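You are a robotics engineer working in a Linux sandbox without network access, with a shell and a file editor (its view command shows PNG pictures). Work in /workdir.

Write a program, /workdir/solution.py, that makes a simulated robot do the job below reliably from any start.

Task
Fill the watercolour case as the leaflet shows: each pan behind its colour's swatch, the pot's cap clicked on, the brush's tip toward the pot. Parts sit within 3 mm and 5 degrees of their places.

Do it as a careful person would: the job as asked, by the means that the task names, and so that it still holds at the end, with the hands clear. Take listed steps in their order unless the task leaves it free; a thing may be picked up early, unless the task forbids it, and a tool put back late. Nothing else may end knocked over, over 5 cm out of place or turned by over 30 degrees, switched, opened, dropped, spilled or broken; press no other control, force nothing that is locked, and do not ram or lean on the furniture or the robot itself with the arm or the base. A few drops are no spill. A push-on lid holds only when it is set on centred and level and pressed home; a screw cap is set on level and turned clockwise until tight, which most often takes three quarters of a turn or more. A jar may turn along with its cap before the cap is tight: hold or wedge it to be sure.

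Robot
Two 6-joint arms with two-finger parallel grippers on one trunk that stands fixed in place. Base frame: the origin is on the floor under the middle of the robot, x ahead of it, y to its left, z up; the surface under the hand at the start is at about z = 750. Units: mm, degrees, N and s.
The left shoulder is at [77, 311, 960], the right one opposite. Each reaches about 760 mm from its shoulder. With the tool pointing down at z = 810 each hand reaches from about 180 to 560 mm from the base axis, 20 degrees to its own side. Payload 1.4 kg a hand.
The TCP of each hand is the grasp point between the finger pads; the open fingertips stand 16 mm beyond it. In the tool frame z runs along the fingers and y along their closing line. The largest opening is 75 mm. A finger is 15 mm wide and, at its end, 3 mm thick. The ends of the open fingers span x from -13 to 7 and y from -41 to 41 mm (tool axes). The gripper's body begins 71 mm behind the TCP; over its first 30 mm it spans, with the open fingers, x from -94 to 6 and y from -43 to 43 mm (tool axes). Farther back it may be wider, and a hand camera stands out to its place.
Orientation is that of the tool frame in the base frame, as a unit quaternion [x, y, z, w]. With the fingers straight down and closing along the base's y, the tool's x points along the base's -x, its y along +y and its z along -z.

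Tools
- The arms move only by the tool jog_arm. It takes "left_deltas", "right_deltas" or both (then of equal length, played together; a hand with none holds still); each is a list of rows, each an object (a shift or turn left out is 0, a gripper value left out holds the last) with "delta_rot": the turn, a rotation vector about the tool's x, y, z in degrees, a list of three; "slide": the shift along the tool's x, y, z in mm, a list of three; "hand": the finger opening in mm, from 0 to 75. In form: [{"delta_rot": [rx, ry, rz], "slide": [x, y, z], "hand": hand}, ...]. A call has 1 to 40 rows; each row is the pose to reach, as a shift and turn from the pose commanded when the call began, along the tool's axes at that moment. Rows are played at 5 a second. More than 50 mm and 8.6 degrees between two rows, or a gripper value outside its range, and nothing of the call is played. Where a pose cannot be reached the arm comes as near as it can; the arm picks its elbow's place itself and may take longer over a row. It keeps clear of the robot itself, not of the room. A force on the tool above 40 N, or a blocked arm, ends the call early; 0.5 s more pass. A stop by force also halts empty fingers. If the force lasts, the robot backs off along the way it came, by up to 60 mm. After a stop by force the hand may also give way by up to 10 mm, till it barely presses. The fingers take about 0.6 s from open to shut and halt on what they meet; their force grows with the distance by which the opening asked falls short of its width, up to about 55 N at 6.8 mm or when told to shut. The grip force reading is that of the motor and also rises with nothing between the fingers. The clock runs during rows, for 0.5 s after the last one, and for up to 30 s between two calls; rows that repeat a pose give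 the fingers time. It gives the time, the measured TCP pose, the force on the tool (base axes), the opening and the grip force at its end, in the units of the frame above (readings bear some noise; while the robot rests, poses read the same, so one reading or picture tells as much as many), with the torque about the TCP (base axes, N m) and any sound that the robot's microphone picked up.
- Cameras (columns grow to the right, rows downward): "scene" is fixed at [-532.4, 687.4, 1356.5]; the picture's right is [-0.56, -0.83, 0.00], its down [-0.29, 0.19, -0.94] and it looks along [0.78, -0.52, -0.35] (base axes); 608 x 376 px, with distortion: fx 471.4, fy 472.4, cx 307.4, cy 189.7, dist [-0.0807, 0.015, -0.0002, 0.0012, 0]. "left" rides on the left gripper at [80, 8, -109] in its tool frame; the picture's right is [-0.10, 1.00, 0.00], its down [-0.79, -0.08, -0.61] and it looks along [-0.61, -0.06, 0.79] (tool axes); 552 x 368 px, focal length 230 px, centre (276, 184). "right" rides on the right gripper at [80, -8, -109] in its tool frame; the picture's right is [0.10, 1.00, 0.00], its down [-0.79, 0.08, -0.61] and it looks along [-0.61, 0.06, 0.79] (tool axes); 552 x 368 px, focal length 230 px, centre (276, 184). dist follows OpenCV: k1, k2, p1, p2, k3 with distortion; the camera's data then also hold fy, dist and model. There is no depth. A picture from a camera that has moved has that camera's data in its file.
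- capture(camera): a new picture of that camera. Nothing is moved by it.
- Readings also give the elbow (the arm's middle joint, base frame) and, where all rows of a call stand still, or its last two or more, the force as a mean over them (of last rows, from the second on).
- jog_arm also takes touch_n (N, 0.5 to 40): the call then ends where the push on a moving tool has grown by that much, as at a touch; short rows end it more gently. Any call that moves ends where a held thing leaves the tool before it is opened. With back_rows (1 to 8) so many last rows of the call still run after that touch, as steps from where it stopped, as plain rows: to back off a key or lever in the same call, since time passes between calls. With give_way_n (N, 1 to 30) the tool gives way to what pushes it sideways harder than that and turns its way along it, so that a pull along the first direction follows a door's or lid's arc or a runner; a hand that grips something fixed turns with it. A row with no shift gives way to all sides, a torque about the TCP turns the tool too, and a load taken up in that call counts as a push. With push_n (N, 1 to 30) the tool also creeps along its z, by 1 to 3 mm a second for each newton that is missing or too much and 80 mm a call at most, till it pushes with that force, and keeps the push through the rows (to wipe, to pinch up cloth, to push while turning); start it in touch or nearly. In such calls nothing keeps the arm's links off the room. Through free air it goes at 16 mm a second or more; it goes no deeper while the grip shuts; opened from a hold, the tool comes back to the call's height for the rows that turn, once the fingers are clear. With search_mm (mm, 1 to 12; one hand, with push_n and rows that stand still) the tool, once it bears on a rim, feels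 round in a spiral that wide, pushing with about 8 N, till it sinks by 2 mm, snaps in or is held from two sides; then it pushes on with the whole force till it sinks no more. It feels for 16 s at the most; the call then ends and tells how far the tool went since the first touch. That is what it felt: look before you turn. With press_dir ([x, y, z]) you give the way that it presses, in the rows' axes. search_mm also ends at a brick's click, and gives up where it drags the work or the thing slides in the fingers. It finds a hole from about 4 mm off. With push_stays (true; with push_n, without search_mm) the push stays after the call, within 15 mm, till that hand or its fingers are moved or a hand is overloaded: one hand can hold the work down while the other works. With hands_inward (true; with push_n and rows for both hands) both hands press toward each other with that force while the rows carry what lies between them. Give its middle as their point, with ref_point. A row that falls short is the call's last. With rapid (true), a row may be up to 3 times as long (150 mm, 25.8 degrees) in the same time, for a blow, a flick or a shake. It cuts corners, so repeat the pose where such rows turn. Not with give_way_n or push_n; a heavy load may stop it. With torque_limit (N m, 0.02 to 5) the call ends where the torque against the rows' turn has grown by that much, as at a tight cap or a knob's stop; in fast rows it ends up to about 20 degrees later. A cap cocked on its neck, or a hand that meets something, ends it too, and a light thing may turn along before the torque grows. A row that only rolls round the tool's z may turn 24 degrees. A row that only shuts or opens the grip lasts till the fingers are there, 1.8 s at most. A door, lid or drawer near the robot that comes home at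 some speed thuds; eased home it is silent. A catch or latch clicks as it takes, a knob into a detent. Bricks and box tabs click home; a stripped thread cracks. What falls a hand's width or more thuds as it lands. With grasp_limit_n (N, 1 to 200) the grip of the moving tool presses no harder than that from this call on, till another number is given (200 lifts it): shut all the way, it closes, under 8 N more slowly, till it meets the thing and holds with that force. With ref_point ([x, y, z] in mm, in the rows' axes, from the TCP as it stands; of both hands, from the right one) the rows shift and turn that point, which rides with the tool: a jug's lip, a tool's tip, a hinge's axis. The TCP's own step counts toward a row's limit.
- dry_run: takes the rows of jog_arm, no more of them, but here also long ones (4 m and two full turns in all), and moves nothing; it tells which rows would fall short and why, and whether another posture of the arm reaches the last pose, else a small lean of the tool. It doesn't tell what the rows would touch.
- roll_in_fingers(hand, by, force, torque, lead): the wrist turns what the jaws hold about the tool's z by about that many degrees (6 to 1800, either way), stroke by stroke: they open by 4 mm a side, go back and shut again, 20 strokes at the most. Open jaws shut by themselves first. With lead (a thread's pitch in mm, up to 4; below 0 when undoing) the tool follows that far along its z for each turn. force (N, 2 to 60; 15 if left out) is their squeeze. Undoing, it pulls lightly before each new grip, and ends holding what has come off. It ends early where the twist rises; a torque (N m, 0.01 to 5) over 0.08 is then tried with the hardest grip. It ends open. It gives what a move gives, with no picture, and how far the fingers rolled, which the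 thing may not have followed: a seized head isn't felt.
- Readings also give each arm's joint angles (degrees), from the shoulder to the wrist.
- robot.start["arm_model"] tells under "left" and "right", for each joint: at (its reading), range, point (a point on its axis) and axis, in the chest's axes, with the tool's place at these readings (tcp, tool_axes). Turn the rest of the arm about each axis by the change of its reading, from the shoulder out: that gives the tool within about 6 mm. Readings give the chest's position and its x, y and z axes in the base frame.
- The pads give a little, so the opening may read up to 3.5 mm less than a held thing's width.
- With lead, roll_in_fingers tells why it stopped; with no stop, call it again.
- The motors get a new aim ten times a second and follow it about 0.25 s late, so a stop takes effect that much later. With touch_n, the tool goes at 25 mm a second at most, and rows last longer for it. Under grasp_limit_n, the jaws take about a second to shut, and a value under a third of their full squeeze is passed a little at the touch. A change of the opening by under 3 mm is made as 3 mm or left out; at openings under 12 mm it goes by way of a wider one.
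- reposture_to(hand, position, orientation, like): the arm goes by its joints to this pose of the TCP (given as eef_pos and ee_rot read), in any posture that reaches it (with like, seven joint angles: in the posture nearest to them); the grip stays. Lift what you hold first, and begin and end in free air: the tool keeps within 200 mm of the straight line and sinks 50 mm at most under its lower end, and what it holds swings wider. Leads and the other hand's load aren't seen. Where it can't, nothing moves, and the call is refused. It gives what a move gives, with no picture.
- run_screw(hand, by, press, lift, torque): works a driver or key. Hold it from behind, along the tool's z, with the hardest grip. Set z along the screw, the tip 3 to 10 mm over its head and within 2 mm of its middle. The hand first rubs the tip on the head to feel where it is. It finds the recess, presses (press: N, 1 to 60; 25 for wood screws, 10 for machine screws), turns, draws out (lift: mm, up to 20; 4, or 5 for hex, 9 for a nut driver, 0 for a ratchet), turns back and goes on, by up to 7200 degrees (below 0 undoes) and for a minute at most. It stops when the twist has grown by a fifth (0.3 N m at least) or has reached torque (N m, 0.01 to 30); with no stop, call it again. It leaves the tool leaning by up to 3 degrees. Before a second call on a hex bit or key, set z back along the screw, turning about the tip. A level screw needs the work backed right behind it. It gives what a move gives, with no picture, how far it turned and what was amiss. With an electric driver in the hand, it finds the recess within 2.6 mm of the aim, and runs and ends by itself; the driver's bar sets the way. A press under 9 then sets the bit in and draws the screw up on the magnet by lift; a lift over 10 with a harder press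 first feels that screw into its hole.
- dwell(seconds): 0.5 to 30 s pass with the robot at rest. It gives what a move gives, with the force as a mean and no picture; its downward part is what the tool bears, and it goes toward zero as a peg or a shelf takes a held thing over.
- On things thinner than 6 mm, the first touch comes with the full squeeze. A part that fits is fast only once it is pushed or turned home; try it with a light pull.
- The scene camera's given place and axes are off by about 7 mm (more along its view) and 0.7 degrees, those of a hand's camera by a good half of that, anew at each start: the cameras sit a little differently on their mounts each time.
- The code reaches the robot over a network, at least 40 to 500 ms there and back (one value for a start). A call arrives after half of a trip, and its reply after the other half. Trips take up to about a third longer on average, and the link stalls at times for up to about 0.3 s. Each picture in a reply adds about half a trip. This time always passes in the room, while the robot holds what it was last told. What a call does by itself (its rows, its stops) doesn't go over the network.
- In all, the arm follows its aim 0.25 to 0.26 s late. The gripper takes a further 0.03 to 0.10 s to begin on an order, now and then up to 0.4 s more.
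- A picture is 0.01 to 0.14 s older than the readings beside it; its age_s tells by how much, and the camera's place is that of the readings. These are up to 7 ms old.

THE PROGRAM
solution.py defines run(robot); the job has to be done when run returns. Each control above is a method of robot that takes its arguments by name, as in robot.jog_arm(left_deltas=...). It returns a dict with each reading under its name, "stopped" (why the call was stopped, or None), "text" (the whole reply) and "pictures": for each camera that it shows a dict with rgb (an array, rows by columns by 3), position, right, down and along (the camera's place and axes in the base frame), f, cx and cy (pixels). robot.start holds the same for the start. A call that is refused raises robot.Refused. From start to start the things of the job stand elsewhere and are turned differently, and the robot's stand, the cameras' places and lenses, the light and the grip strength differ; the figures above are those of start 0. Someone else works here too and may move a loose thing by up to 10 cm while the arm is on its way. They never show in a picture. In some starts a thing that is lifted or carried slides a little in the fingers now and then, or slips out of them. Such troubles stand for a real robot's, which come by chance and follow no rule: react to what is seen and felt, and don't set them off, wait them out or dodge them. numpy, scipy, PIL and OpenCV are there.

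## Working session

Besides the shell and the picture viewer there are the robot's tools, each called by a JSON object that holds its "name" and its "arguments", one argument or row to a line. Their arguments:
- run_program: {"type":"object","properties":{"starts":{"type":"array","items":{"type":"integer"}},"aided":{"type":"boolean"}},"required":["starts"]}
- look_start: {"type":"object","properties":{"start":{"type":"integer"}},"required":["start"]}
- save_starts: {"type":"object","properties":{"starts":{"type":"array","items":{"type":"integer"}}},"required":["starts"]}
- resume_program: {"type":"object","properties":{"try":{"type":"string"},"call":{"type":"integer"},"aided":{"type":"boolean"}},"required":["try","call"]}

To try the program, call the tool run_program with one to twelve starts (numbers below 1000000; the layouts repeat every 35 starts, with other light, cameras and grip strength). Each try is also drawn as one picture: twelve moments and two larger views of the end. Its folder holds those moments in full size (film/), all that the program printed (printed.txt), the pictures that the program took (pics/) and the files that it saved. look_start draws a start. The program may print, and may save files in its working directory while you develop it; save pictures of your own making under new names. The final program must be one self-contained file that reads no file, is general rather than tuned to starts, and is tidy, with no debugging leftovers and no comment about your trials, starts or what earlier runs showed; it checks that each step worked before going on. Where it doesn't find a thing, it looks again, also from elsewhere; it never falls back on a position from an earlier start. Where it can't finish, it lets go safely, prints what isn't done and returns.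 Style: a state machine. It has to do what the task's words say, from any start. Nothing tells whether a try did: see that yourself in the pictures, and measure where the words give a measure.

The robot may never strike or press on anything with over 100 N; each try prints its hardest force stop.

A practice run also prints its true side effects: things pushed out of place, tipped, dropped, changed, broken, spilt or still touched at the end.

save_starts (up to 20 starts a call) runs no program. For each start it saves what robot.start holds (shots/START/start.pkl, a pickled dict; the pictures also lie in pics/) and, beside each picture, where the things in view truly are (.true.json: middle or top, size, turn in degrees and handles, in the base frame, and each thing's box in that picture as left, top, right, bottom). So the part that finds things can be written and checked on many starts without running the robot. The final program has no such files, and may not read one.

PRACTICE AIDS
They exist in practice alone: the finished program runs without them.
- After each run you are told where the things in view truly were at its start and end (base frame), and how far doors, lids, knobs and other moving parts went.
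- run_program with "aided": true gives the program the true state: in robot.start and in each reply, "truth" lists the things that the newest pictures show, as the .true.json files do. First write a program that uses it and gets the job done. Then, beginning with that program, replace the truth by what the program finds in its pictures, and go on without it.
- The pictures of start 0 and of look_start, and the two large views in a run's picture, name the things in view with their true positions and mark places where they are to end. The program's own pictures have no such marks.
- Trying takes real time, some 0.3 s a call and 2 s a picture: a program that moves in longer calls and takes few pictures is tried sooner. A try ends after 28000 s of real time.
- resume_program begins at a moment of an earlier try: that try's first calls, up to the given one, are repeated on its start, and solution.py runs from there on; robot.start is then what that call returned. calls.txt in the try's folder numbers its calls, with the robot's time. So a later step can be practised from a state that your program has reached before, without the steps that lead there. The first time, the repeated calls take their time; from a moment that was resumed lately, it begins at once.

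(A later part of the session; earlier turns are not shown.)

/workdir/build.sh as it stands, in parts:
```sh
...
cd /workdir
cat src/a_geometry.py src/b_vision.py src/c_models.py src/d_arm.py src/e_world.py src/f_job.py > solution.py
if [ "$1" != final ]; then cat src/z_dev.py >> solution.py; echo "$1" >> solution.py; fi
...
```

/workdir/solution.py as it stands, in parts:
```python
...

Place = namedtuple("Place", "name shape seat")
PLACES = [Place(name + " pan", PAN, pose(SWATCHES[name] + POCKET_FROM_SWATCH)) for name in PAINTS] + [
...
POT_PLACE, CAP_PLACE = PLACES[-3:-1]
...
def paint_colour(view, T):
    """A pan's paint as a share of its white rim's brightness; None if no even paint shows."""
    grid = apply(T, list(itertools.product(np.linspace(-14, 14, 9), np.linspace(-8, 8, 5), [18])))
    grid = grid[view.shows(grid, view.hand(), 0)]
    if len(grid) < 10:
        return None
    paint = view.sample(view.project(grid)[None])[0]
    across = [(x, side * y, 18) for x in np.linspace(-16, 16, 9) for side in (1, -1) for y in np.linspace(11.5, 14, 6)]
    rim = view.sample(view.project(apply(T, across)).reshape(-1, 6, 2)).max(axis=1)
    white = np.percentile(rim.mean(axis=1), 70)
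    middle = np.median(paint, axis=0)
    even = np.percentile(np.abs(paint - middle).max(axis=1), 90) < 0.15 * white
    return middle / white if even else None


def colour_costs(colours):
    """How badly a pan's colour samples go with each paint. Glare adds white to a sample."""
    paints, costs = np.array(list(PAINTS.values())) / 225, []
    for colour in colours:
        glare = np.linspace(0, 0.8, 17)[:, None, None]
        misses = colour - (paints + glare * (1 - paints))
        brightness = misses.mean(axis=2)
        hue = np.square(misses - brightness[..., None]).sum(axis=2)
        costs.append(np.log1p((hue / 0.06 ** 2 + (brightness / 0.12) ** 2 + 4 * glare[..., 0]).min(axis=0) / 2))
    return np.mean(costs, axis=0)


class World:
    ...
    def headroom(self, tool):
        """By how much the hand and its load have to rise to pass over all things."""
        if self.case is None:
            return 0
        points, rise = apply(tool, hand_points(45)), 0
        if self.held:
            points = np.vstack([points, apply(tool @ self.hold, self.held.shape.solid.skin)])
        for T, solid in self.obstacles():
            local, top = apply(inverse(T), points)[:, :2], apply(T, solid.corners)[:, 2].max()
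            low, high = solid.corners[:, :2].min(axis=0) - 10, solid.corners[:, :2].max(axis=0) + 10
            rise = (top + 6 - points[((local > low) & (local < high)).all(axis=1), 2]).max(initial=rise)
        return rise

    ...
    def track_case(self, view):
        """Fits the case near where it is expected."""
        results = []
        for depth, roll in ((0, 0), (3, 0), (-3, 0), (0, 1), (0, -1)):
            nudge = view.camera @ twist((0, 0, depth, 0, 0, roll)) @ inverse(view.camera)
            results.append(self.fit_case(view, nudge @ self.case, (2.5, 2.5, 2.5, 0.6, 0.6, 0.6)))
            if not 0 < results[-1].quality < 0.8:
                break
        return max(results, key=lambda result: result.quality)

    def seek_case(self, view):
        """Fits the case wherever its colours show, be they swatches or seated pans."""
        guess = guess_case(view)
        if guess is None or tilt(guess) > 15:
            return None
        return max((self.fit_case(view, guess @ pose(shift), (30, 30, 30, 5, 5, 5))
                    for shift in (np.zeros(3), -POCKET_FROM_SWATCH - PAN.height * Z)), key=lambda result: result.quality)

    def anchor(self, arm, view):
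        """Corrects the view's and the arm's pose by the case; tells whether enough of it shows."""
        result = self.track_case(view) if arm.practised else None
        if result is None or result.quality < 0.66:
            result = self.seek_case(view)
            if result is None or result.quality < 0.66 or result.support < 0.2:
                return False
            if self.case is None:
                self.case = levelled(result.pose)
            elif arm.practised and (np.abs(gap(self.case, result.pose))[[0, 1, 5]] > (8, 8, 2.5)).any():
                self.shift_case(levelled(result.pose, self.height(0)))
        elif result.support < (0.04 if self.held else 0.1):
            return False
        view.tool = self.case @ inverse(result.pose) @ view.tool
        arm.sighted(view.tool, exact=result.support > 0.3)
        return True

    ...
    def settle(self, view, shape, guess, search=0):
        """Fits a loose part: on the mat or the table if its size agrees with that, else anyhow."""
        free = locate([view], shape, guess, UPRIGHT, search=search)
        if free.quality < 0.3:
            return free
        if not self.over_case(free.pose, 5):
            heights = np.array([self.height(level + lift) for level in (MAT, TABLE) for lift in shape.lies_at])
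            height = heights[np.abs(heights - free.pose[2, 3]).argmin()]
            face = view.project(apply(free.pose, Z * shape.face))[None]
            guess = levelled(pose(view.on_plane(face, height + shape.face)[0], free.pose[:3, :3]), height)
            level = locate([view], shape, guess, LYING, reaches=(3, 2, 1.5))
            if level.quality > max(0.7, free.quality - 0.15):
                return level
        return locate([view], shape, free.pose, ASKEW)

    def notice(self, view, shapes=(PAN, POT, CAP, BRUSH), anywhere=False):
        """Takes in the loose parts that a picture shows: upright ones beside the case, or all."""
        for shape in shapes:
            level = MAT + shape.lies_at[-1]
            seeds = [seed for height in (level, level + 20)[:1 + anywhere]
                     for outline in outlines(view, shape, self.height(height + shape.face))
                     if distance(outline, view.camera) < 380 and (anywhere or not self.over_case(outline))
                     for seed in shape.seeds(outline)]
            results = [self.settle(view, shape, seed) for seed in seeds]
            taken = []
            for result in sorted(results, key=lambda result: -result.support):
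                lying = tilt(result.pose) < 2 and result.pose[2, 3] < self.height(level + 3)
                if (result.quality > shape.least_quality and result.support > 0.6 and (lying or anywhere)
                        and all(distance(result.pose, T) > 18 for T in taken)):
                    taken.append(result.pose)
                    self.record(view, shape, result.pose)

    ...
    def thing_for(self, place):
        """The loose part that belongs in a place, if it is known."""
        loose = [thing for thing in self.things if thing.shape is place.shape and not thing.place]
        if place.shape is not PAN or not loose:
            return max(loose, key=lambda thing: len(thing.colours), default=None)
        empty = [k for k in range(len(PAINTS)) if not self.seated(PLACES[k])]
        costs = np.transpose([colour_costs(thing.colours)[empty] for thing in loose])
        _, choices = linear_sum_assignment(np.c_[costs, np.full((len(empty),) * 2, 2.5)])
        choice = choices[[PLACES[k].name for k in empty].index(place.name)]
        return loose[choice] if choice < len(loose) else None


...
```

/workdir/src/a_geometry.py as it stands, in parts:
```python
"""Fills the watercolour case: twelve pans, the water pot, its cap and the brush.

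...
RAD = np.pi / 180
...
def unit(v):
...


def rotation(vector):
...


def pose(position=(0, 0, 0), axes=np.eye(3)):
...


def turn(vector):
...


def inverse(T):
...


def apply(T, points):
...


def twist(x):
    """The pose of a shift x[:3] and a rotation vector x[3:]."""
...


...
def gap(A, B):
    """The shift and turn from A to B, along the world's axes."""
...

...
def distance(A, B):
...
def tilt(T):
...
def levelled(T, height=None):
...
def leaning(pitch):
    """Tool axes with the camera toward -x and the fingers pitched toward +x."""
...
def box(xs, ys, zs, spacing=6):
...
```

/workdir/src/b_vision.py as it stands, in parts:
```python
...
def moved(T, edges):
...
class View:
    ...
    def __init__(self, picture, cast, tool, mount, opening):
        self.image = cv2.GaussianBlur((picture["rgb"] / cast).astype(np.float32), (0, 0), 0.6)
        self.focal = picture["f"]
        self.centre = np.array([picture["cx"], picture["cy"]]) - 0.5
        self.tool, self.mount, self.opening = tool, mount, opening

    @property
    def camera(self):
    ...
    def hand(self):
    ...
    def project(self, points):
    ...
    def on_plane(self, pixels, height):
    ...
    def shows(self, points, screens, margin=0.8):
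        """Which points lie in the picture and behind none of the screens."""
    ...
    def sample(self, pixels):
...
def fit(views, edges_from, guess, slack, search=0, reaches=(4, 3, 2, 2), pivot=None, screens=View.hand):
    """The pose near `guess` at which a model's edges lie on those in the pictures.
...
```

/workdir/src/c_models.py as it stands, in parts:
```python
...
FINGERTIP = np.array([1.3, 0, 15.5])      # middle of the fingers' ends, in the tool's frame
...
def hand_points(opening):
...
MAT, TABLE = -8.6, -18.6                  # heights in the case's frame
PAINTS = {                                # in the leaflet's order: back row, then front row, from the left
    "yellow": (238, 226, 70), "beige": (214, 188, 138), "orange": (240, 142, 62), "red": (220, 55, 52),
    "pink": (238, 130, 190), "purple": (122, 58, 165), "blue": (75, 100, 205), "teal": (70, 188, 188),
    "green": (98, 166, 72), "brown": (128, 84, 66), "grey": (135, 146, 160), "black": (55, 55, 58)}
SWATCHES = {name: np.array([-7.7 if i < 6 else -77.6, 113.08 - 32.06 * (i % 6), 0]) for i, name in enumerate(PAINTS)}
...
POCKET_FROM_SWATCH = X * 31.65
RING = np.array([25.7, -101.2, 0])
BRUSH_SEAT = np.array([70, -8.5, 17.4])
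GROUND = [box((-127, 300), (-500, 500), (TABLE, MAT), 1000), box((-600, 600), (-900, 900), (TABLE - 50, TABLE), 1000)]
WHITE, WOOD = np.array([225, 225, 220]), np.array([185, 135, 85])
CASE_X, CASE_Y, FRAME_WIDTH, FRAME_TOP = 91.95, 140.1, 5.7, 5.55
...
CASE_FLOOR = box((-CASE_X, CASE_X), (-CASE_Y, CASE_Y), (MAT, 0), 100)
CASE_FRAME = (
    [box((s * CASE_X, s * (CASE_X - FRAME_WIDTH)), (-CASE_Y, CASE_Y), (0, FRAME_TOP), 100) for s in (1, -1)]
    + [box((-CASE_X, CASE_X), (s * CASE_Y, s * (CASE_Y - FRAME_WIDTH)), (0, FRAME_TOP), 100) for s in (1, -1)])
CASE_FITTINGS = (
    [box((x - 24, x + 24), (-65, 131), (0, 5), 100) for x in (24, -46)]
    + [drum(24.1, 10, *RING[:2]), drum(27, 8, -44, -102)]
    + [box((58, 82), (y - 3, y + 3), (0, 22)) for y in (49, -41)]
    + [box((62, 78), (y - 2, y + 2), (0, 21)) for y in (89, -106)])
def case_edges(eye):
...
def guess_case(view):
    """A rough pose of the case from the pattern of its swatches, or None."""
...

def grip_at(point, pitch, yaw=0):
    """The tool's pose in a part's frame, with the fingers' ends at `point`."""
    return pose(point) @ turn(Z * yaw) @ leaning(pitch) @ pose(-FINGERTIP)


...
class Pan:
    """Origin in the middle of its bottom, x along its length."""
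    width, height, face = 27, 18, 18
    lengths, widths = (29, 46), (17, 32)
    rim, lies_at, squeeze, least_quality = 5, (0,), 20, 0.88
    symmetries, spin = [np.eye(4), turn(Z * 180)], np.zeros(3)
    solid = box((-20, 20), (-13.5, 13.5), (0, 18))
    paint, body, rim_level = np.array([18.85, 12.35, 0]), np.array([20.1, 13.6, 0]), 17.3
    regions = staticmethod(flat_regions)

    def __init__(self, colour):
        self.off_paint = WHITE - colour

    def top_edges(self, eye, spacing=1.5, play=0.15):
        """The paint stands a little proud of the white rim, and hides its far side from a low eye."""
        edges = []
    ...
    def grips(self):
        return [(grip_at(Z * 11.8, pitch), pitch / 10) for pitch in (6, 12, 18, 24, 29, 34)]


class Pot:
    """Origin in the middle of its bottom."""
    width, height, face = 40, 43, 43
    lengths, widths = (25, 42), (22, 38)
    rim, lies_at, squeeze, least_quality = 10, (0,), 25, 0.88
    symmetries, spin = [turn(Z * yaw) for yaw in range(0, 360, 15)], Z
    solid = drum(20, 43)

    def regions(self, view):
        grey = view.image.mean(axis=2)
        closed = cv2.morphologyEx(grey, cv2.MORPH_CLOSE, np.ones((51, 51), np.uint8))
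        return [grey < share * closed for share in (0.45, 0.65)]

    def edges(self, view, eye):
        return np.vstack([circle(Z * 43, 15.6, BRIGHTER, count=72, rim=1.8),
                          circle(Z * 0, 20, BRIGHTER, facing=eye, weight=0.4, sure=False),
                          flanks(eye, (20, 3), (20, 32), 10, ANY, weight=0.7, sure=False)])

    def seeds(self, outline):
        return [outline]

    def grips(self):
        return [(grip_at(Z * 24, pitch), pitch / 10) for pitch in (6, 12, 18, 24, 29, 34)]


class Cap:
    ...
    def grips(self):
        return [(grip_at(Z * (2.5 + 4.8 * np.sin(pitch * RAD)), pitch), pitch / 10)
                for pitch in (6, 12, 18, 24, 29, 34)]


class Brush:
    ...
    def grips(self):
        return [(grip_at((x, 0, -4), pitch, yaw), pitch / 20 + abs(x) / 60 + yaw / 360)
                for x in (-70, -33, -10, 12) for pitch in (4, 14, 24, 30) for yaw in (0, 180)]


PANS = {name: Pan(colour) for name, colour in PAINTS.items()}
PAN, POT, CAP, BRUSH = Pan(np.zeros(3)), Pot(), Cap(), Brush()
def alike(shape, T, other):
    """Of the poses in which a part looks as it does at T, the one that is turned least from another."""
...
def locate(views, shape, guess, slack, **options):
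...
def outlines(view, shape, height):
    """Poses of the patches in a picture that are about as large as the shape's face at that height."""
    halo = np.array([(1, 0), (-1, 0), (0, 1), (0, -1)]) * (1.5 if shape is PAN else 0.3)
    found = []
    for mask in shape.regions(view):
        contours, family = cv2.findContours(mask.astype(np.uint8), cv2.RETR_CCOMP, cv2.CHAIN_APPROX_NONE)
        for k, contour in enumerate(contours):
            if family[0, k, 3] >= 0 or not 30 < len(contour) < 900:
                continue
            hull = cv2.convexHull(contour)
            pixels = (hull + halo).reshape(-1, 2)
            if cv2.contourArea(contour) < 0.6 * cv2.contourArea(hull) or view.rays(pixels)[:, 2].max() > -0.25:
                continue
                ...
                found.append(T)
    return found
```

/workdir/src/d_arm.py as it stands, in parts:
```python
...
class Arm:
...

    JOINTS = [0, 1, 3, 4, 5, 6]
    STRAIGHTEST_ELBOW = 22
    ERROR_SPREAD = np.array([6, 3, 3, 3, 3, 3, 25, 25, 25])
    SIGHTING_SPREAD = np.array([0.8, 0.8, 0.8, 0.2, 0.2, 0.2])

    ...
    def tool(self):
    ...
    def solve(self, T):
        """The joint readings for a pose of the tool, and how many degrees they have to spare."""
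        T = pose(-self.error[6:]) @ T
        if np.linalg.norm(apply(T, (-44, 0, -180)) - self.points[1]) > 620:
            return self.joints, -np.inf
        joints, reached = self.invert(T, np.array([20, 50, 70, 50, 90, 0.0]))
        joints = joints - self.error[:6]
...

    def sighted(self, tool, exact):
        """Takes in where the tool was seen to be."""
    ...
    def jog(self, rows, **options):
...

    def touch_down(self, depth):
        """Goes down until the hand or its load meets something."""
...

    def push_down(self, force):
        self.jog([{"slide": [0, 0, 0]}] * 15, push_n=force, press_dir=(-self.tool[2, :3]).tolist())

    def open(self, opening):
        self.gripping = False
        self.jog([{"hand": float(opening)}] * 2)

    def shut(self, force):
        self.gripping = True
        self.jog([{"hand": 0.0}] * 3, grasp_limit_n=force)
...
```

```bash
cd /workdir && python - <<'E'
def sub(f,a,b):
    s=open(f).read(); assert s.count(a)==1,(f,a,s.count(a)); open(f,'w').write(s.replace(a,b))
f='src/c_models.py'
sub(f,'np.array([18.85, 12.35, 0]), np.array([20.1, 13.6, 0]), 17.3','np.array([18.85, 12.35, 0]), np.array([20, 13.6, 0]), 17.4')
sub(f,'''def grip_at(point, pitch, yaw=0):
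    """The tool's pose in a part's frame, with the fingers' ends at `point`."""
    return pose(point) @ turn(Z * yaw) @ leaning(pitch) @ pose(-FINGERTIP)
''','''Grip = namedtuple("Grip", "pose width cost")
PITCHES = (6, 12, 18, 24, 29, 34)


def grip_at(point, width, pitch, yaw=0, cost=0):
    """A way to hold a part: the tool's pose in its frame, with the fingers' ends at `point`."""
    return Grip(pose(point) @ turn(Z * yaw) @ leaning(pitch) @ pose(-FINGERTIP), width, cost + pitch / 10)
''')
sub(f,'''        return [(grip_at(Z * 11.8, pitch), pitch / 10) for pitch in (6, 12, 18, 24, 29, 34)]
''','''        return ([grip_at(Z * 11.8, self.width, pitch) for pitch in PITCHES]
                + [grip_at(Z * 8, 40, pitch, 90, cost=2) for pitch in PITCHES + (40,)])
''')
sub(f,'''        return [(grip_at(Z * 24, pitch), pitch / 10) for pitch in (6, 12, 18, 24, 29, 34)]
''','''        return [grip_at(Z * 24, self.width, pitch) for pitch in PITCHES + (40,)]
''')
sub(f,'''        return [(grip_at(Z * (2.5 + 4.8 * np.sin(pitch * RAD)), pitch), pitch / 10)
                for pitch in (6, 12, 18, 24, 29, 34)]
''','''        return [grip_at(Z * (2.5 + 4.8 * np.sin(pitch * RAD)), self.width, pitch) for pitch in PITCHES + (40,)]
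''')
sub(f,'''        return [(grip_at((x, 0, -4), pitch, yaw), pitch / 20 + abs(x) / 60 + yaw / 360)
''','''        return [grip_at((x, 0, -4), self.width, pitch, yaw, cost=abs(x) / 60 + yaw / 360 - pitch / 20)
''')
sub(f,'''    rim, lies_at, squeeze, least_quality = 10, (0,), 25, 0.88
    symmetries, spin = Pot.symmetries, Z''','''    rim, lies_at, squeeze, least_quality = 7, (0,), 30, 0.88
    symmetries, spin = Pot.symmetries, Z''')
sub(f,'(1.5 if shape is PAN else 0.3)','(1.5 if isinstance(shape, Pan) else 0.3)')
f='src/d_arm.py'
sub(f,'''        T = pose(-self.error[6:]) @ T
        if np.linalg.norm(apply(T, (-44, 0, -180)) - self.points[1]) > 620:
            return self.joints, -np.inf
''','''        near_trunk, T = (T @ self.mount)[0, 3] < self.TRUNK_FRONT, pose(-self.error[6:]) @ T
        if near_trunk or np.linalg.norm(apply(T, self.WRIST) - self.points[1]) > self.LONGEST_REACH:
            return self.joints, -np.inf
''')
sub(f,'''    STRAIGHTEST_ELBOW = 22
''','''    STRAIGHTEST_ELBOW, LONGEST_REACH, WRIST, TRUNK_FRONT = 22, 620, (-44, 0, -180), 195
''')
s=open(f).read(); a=s.index('    def touch_down'); b=s.index('    def open(')
s=s[:a]+'''    def push_down(self, force):
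        """Presses down. The soft wrist would make a leaning hand slide ahead, so the push aims behind."""
        down = unit(-Z - 0.6 * self.tool[:3, 2] * (X + Y)) @ self.tool[:3, :3]
        if force <= 30:
            self.jog([{"slide": [0, 0, 0]}] * 8, push_n=force, press_dir=down.tolist())
        else:
            self.jog([{"slide": (down * depth).tolist()} for depth in range(1, 16)], touch_n=force - 30)

'''+s[b:]
open(f,'w').write(s)
E
cat > src/e_world.py <<'E'


# ---------------------------------------------------------------- what is known of the scene

Place = namedtuple("Place", "name shape seat")
PLACES = [Place(name + " pan", PANS[name], pose(SWATCHES[name] + POCKET_FROM_SWATCH)) for name in PAINTS] + [
    Place("water pot", POT, pose(RING)),
    Place("pot cap", CAP, pose(RING + Z * 36)),
    Place("brush", BRUSH, pose(BRUSH_SEAT, rotation(Z * -90)))]
PAN_PLACES, (POT_PLACE, CAP_PLACE, BRUSH_PLACE) = PLACES[:-3], PLACES[-3:]

# How far a part may be from a guess of its pose, if it lies ...
LYING = (10, 10, 0.6, 0.3, 0.3, 10)       # on a known level
ABOUT_LYING = (10, 10, 2, 1, 1, 10)       # the same, seen from a pose that is less well known
SEATED = (2, 2, 0.3, 0.3, 0.3, 3)         # in its place
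UPRIGHT = (10, 10, 10, 0.5, 0.5, 10)      # on any level
ASKEW = (5, 5, 5, 12, 12, 10)             # anyhow
IN_HAND = (1.2, 0.5, 1.2, 1, 1.2, 1)      # between the fingers (along the tool's axes)
SLIPPED = (5, 0.7, 5, 1.5, 10, 1.5)       # the same, after a slip


class Thing:
    def __init__(self, shape, T):
        self.shape, self.pose = shape, T
        self.place = None                 # where it is seated
        self.sightings, self.colours = 0, []

    def is_like(self, shape):
        return type(self.shape) is type(shape)


def paint_colour(view, T):
    """A pan's paint as a share of its white rim's brightness; None if no even paint shows."""
    grid = apply(T, list(itertools.product(np.linspace(-14, 14, 9), np.linspace(-8, 8, 5), [PAN.face])))
    grid = grid[view.shows(grid, view.hand(), 0)]
    if len(grid) < 10:
        return None
    paint = view.sample(view.project(grid)[None])[0]
    across = [(x, side * y, PAN.face)
              for x in np.linspace(-16, 16, 9) for side in (1, -1) for y in np.linspace(11.5, 14, 6)]
    rim = view.sample(view.project(apply(T, across)).reshape(-1, 6, 2)).max(axis=1)
    white = np.percentile(rim.mean(axis=1), 70)
    middle = np.median(paint, axis=0)
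    even = np.percentile(np.abs(paint - middle).max(axis=1), 90) < 0.15 * white
    return middle / white if even else None


def colour_costs(colours):
    """How badly a pan's colour samples go with each paint. Glare adds white to a sample."""
    paints, costs = np.array(list(PAINTS.values())) / 225, []
    for colour in colours:
        glare = np.linspace(0, 0.8, 17)[:, None, None]
        misses = colour - (paints + glare * (1 - paints))
        brightness = misses.mean(axis=2)
        hue = np.square(misses - brightness[..., None]).sum(axis=2)
        costs.append(np.log1p((hue / 0.06 ** 2 + (brightness / 0.12) ** 2 + 4 * glare[..., 0]).min(axis=0) / 2))
    return np.mean(costs, axis=0)


def painted(view, shape, T):
    """The shape, for a pan in the paint that shows at that pose; None if there is no such paint."""
    if not isinstance(shape, Pan):
        return shape
    colour = paint_colour(view, T)
    return None if colour is None else PAN_PLACES[colour_costs([colour]).argmin()].shape


class World:
    def __init__(self):
        self.case = self.ground = None
        self.things = []
        self.stands = []
        self.held, self.hold = None, None     # the part in the fingers, and its pose in the tool's frame

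    def height(self, level):
        return self.case[2, 3] + level

    def over_case(self, T, margin=0):
        x, y, _ = apply(inverse(self.case), T[:3, 3])
        return abs(x) < CASE_X + margin and abs(y) < CASE_Y + margin

    def seated(self, place):
        return next((thing for thing in self.things if thing.place is place), None)

    def parts(self, skip=None):
        return [(thing.pose, thing.shape.solid) for thing in self.things if thing not in (skip, self.held)]

    def obstacles(self, skip=None):
        return ([(self.ground, solid) for solid in GROUND] + self.stands + self.parts(skip)
                + [(self.case, solid) for solid in [CASE_FLOOR] + CASE_FRAME + CASE_FITTINGS])

    def screens(self, thing):
        """What may hide a part in the case from a camera."""
        return lambda view: view.hand() + self.parts(thing) + [(self.case, solid) for solid in CASE_FITTINGS]

    def spare_poses(self, thing, place):
        """Free spots for a part on the table before the mat, where both arms reach."""
        front = min(apply(self.ground, X * MAT_FRONT)[0], apply(self.case, CASE_FLOOR.corners)[:, 0].min() - 30)
        level = self.height(TABLE + thing.shape.lies_at[0])
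        poses = [pose((front - back, y, level), place.seat[:3, :3])
                 for back in (32, 75) for y in (0, 70, -70, 140, -140)]
        return [T for T in poses if all(solid.clearance(apply(inverse(P) @ T, thing.shape.solid.skin)).min() > 22
                                        for P, solid in self.parts(thing))]

    def clearance(self, tool, opening, skip):
        points = apply(tool, hand_points(opening))
        points = points[points[:, 2] < self.height(70)]
        return min(solid.clearance(apply(inverse(T), points)).min(initial=50) for T, solid in self.obstacles(skip))

    def headroom(self, tool):
        """By how much the hand and its load have to rise to pass over all things."""
        if self.case is None:
            return 0
        points, rise = apply(tool, hand_points(45)), 0
        if self.held:
            points = np.vstack([points, apply(tool @ self.hold, self.held.shape.solid.skin)])
        for T, solid in self.obstacles():
            local, top = apply(inverse(T), points)[:, :2], apply(T, solid.corners)[:, 2].max()
            low, high = solid.corners[:, :2].min(axis=0) - 10, solid.corners[:, :2].max(axis=0) + 10
            rise = (top + 6 - points[((local > low) & (local < high)).all(axis=1), 2]).max(initial=rise)
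        return rise

    # ---- the case

    def fit_case(self, view, guess, slack):
        shift = guess @ inverse(guess if self.case is None else self.case)
        pans = [(inverse(self.case) @ thing.pose, thing.shape) for thing in self.things
                if thing.place and thing.is_like(PAN)]
        screens = [(guess, solid) for solid in CASE_FITTINGS] + [(shift @ T, solid) for T, solid in self.parts()]
        if self.held:
            screens.append((view.tool @ self.hold, self.held.shape.solid))

        def edges(view, eye):
            return np.vstack([case_edges(eye)] + [moved(T, pan.top_edges(apply(inverse(T), eye), 3, 0.5))
                                                  for T, pan in pans])

        return fit([view], edges, guess, slack, 12, (5, 4, 3, 2, 1.5), view.tool, lambda view: view.hand() + screens)

    def track_case(self, view):
        """Fits the case near where it is expected."""
        results = []
        for depth, roll in ((0, 0), (3, 0), (-3, 0), (0, 1), (0, -1)):
            nudge = view.camera @ twist((0, 0, depth, 0, 0, roll)) @ inverse(view.camera)
            results.append(self.fit_case(view, nudge @ self.case, (2.5, 2.5, 2.5, 0.6, 0.6, 0.6)))
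            if not 0 < results[-1].quality < 0.8:
                break
        return max(results, key=lambda result: result.quality)

    def seek_case(self, view):
        """Fits the case wherever its colours show, be they swatches or seated pans."""
        guess = guess_case(view)
        if guess is None or tilt(guess) > 15:
            return None
        results = [self.fit_case(view, guess @ pose(shift), (30, 30, 30, 5, 5, 5))
                   for shift in (np.zeros(3), -POCKET_FROM_SWATCH - PAN.height * Z)]
        return max(results, key=lambda result: result.quality)

    def anchor(self, arm, view):
        """Corrects the view's and the arm's pose by the case; tells whether enough of it shows."""
        result = self.track_case(view) if arm.practised else None
        if result is None or result.quality < 0.66:
            result = self.seek_case(view)
            if result is None or result.quality < 0.66 or result.support < 0.2:
                return False
            if self.case is None:
                self.case = self.ground = levelled(result.pose)
            elif arm.practised and (np.abs(gap(self.case, result.pose))[[0, 1, 5]] > (8, 8, 2.5)).any():
                self.shift_case(levelled(result.pose, self.height(0)))
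        elif result.support < (0.04 if self.held else 0.1):
            return False
        view.tool = self.case @ inverse(result.pose) @ view.tool
        arm.sighted(view.tool, exact=result.support > 0.3)
        return True

    def shift_case(self, case):
        for thing in self.things:
            if thing.place:
                thing.pose = case @ inverse(self.case) @ thing.pose
        self.case = case

    # ---- the parts

    def settle(self, view, shape, guess, search=0):
        """Fits a loose part: on the mat or the table if its size agrees with that, else anyhow."""
        free = locate([view], shape, guess, UPRIGHT, search=search)
        if free.quality < 0.3:
            return free
        askew = locate([view], shape, free.pose, ASKEW)
        if self.over_case(free.pose, 5):
            return askew
        heights = np.array([self.height(level + lift) for level in (MAT, TABLE) for lift in shape.lies_at])
        height = heights[np.abs(heights - free.pose[2, 3]).argmin()]
        face = view.project(apply(free.pose, Z * shape.face))[None]
        guess = levelled(pose(view.on_plane(face, height + shape.face)[0], free.pose[:3, :3]), height)
        level = locate([view], shape, guess, LYING if view.anchored else ABOUT_LYING, reaches=(3, 2, 1.5))
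        return level if level.score > askew.score - 0.1 else askew

    def notice(self, view, shapes=(PAN, POT, CAP, BRUSH), anywhere=False):
        """Takes in the loose parts that a picture shows: upright ones beside the case, or all."""
        for kind in shapes:
            level = MAT + kind.lies_at[-1]
            seeds = [(painted(view, kind, seed), seed) for height in (level, level + 20)[:1 + anywhere]
                     for outline in outlines(view, kind, self.height(height + kind.face))
                     if distance(outline, view.camera) < 380 and (anywhere or not self.over_case(outline))
                     for seed in kind.seeds(outline)]
            results = [(shape, self.settle(view, shape, seed)) for shape, seed in seeds if shape]
            taken = []
            for shape, result in sorted(results, key=lambda found: -found[1].support):
                lying = tilt(result.pose) < 3 and result.pose[2, 3] < self.height(level + 4)
                if (result.quality > shape.least_quality and result.support > 0.6 and (lying or anywhere)
                        and all(distance(result.pose, T) > 18 for T in taken)):
                    taken.append(result.pose)
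                    self.record(view, shape, result.pose)

    def record(self, view, shape, T):
        colours = [paint_colour(view, T)] if isinstance(shape, Pan) else []
        if colours and colours[0] is None:
            return
        thing = next((t for t in self.things if t.is_like(shape) and distance(t.pose, T) < 18), None)
        if thing is None:
            thing = Thing(shape, T)
            self.things.append(thing)
        if not thing.place:
            thing.pose = alike(shape, T, thing.pose)
            thing.sightings += 1
            thing.colours += colours
        if shape is BRUSH and T[2, 3] > self.height(MAT + 12) and not self.over_case(T) and not self.stands:
            self.stands = [(T, solid) for solid in BRUSH.stands]

    def thing_for(self, place):
        """The loose part that belongs in a place, if it is known."""
        loose = [thing for thing in self.things if thing.is_like(place.shape) and not thing.place]
        if not isinstance(place.shape, Pan) or not loose:
            return max(loose, key=lambda thing: thing.sightings, default=None)
        empty = [k for k, other in enumerate(PAN_PLACES) if not self.seated(other)]
        costs = np.transpose([colour_costs(thing.colours)[empty] for thing in loose])
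        _, choices = linear_sum_assignment(np.c_[costs, np.full((len(empty),) * 2, 2.0)])
        choice = choices[[PAN_PLACES[k].name for k in empty].index(place.name)]
        return loose[choice] if choice < len(loose) else None
E
python - <<'E'
def sub(f,a,b):
    s=open(f).read(); assert s.count(a)==1,(f,a,s.count(a)); open(f,'w').write(s.replace(a,b))
f='/workdir/src/c_models.py'
sub(f,'''GROUND = [box((-127, 300), (-500, 500), (TABLE, MAT), 1000), box((-600, 600), (-900, 900), (TABLE - 50, TABLE), 1000)]
''','''MAT_FRONT = -125
GROUND = [box((MAT_FRONT, 300), (-500, 500), (TABLE, MAT), 1000),
          box((-600, 600), (-900, 900), (TABLE - 50, TABLE), 1000)]
''')
sub('/workdir/src/b_vision.py','''        self.tool, self.mount, self.opening = tool, mount, opening
''','''        self.tool, self.mount, self.opening = tool, mount, opening
        self.anchored = False
''')
E
```

```text
(no output)
```

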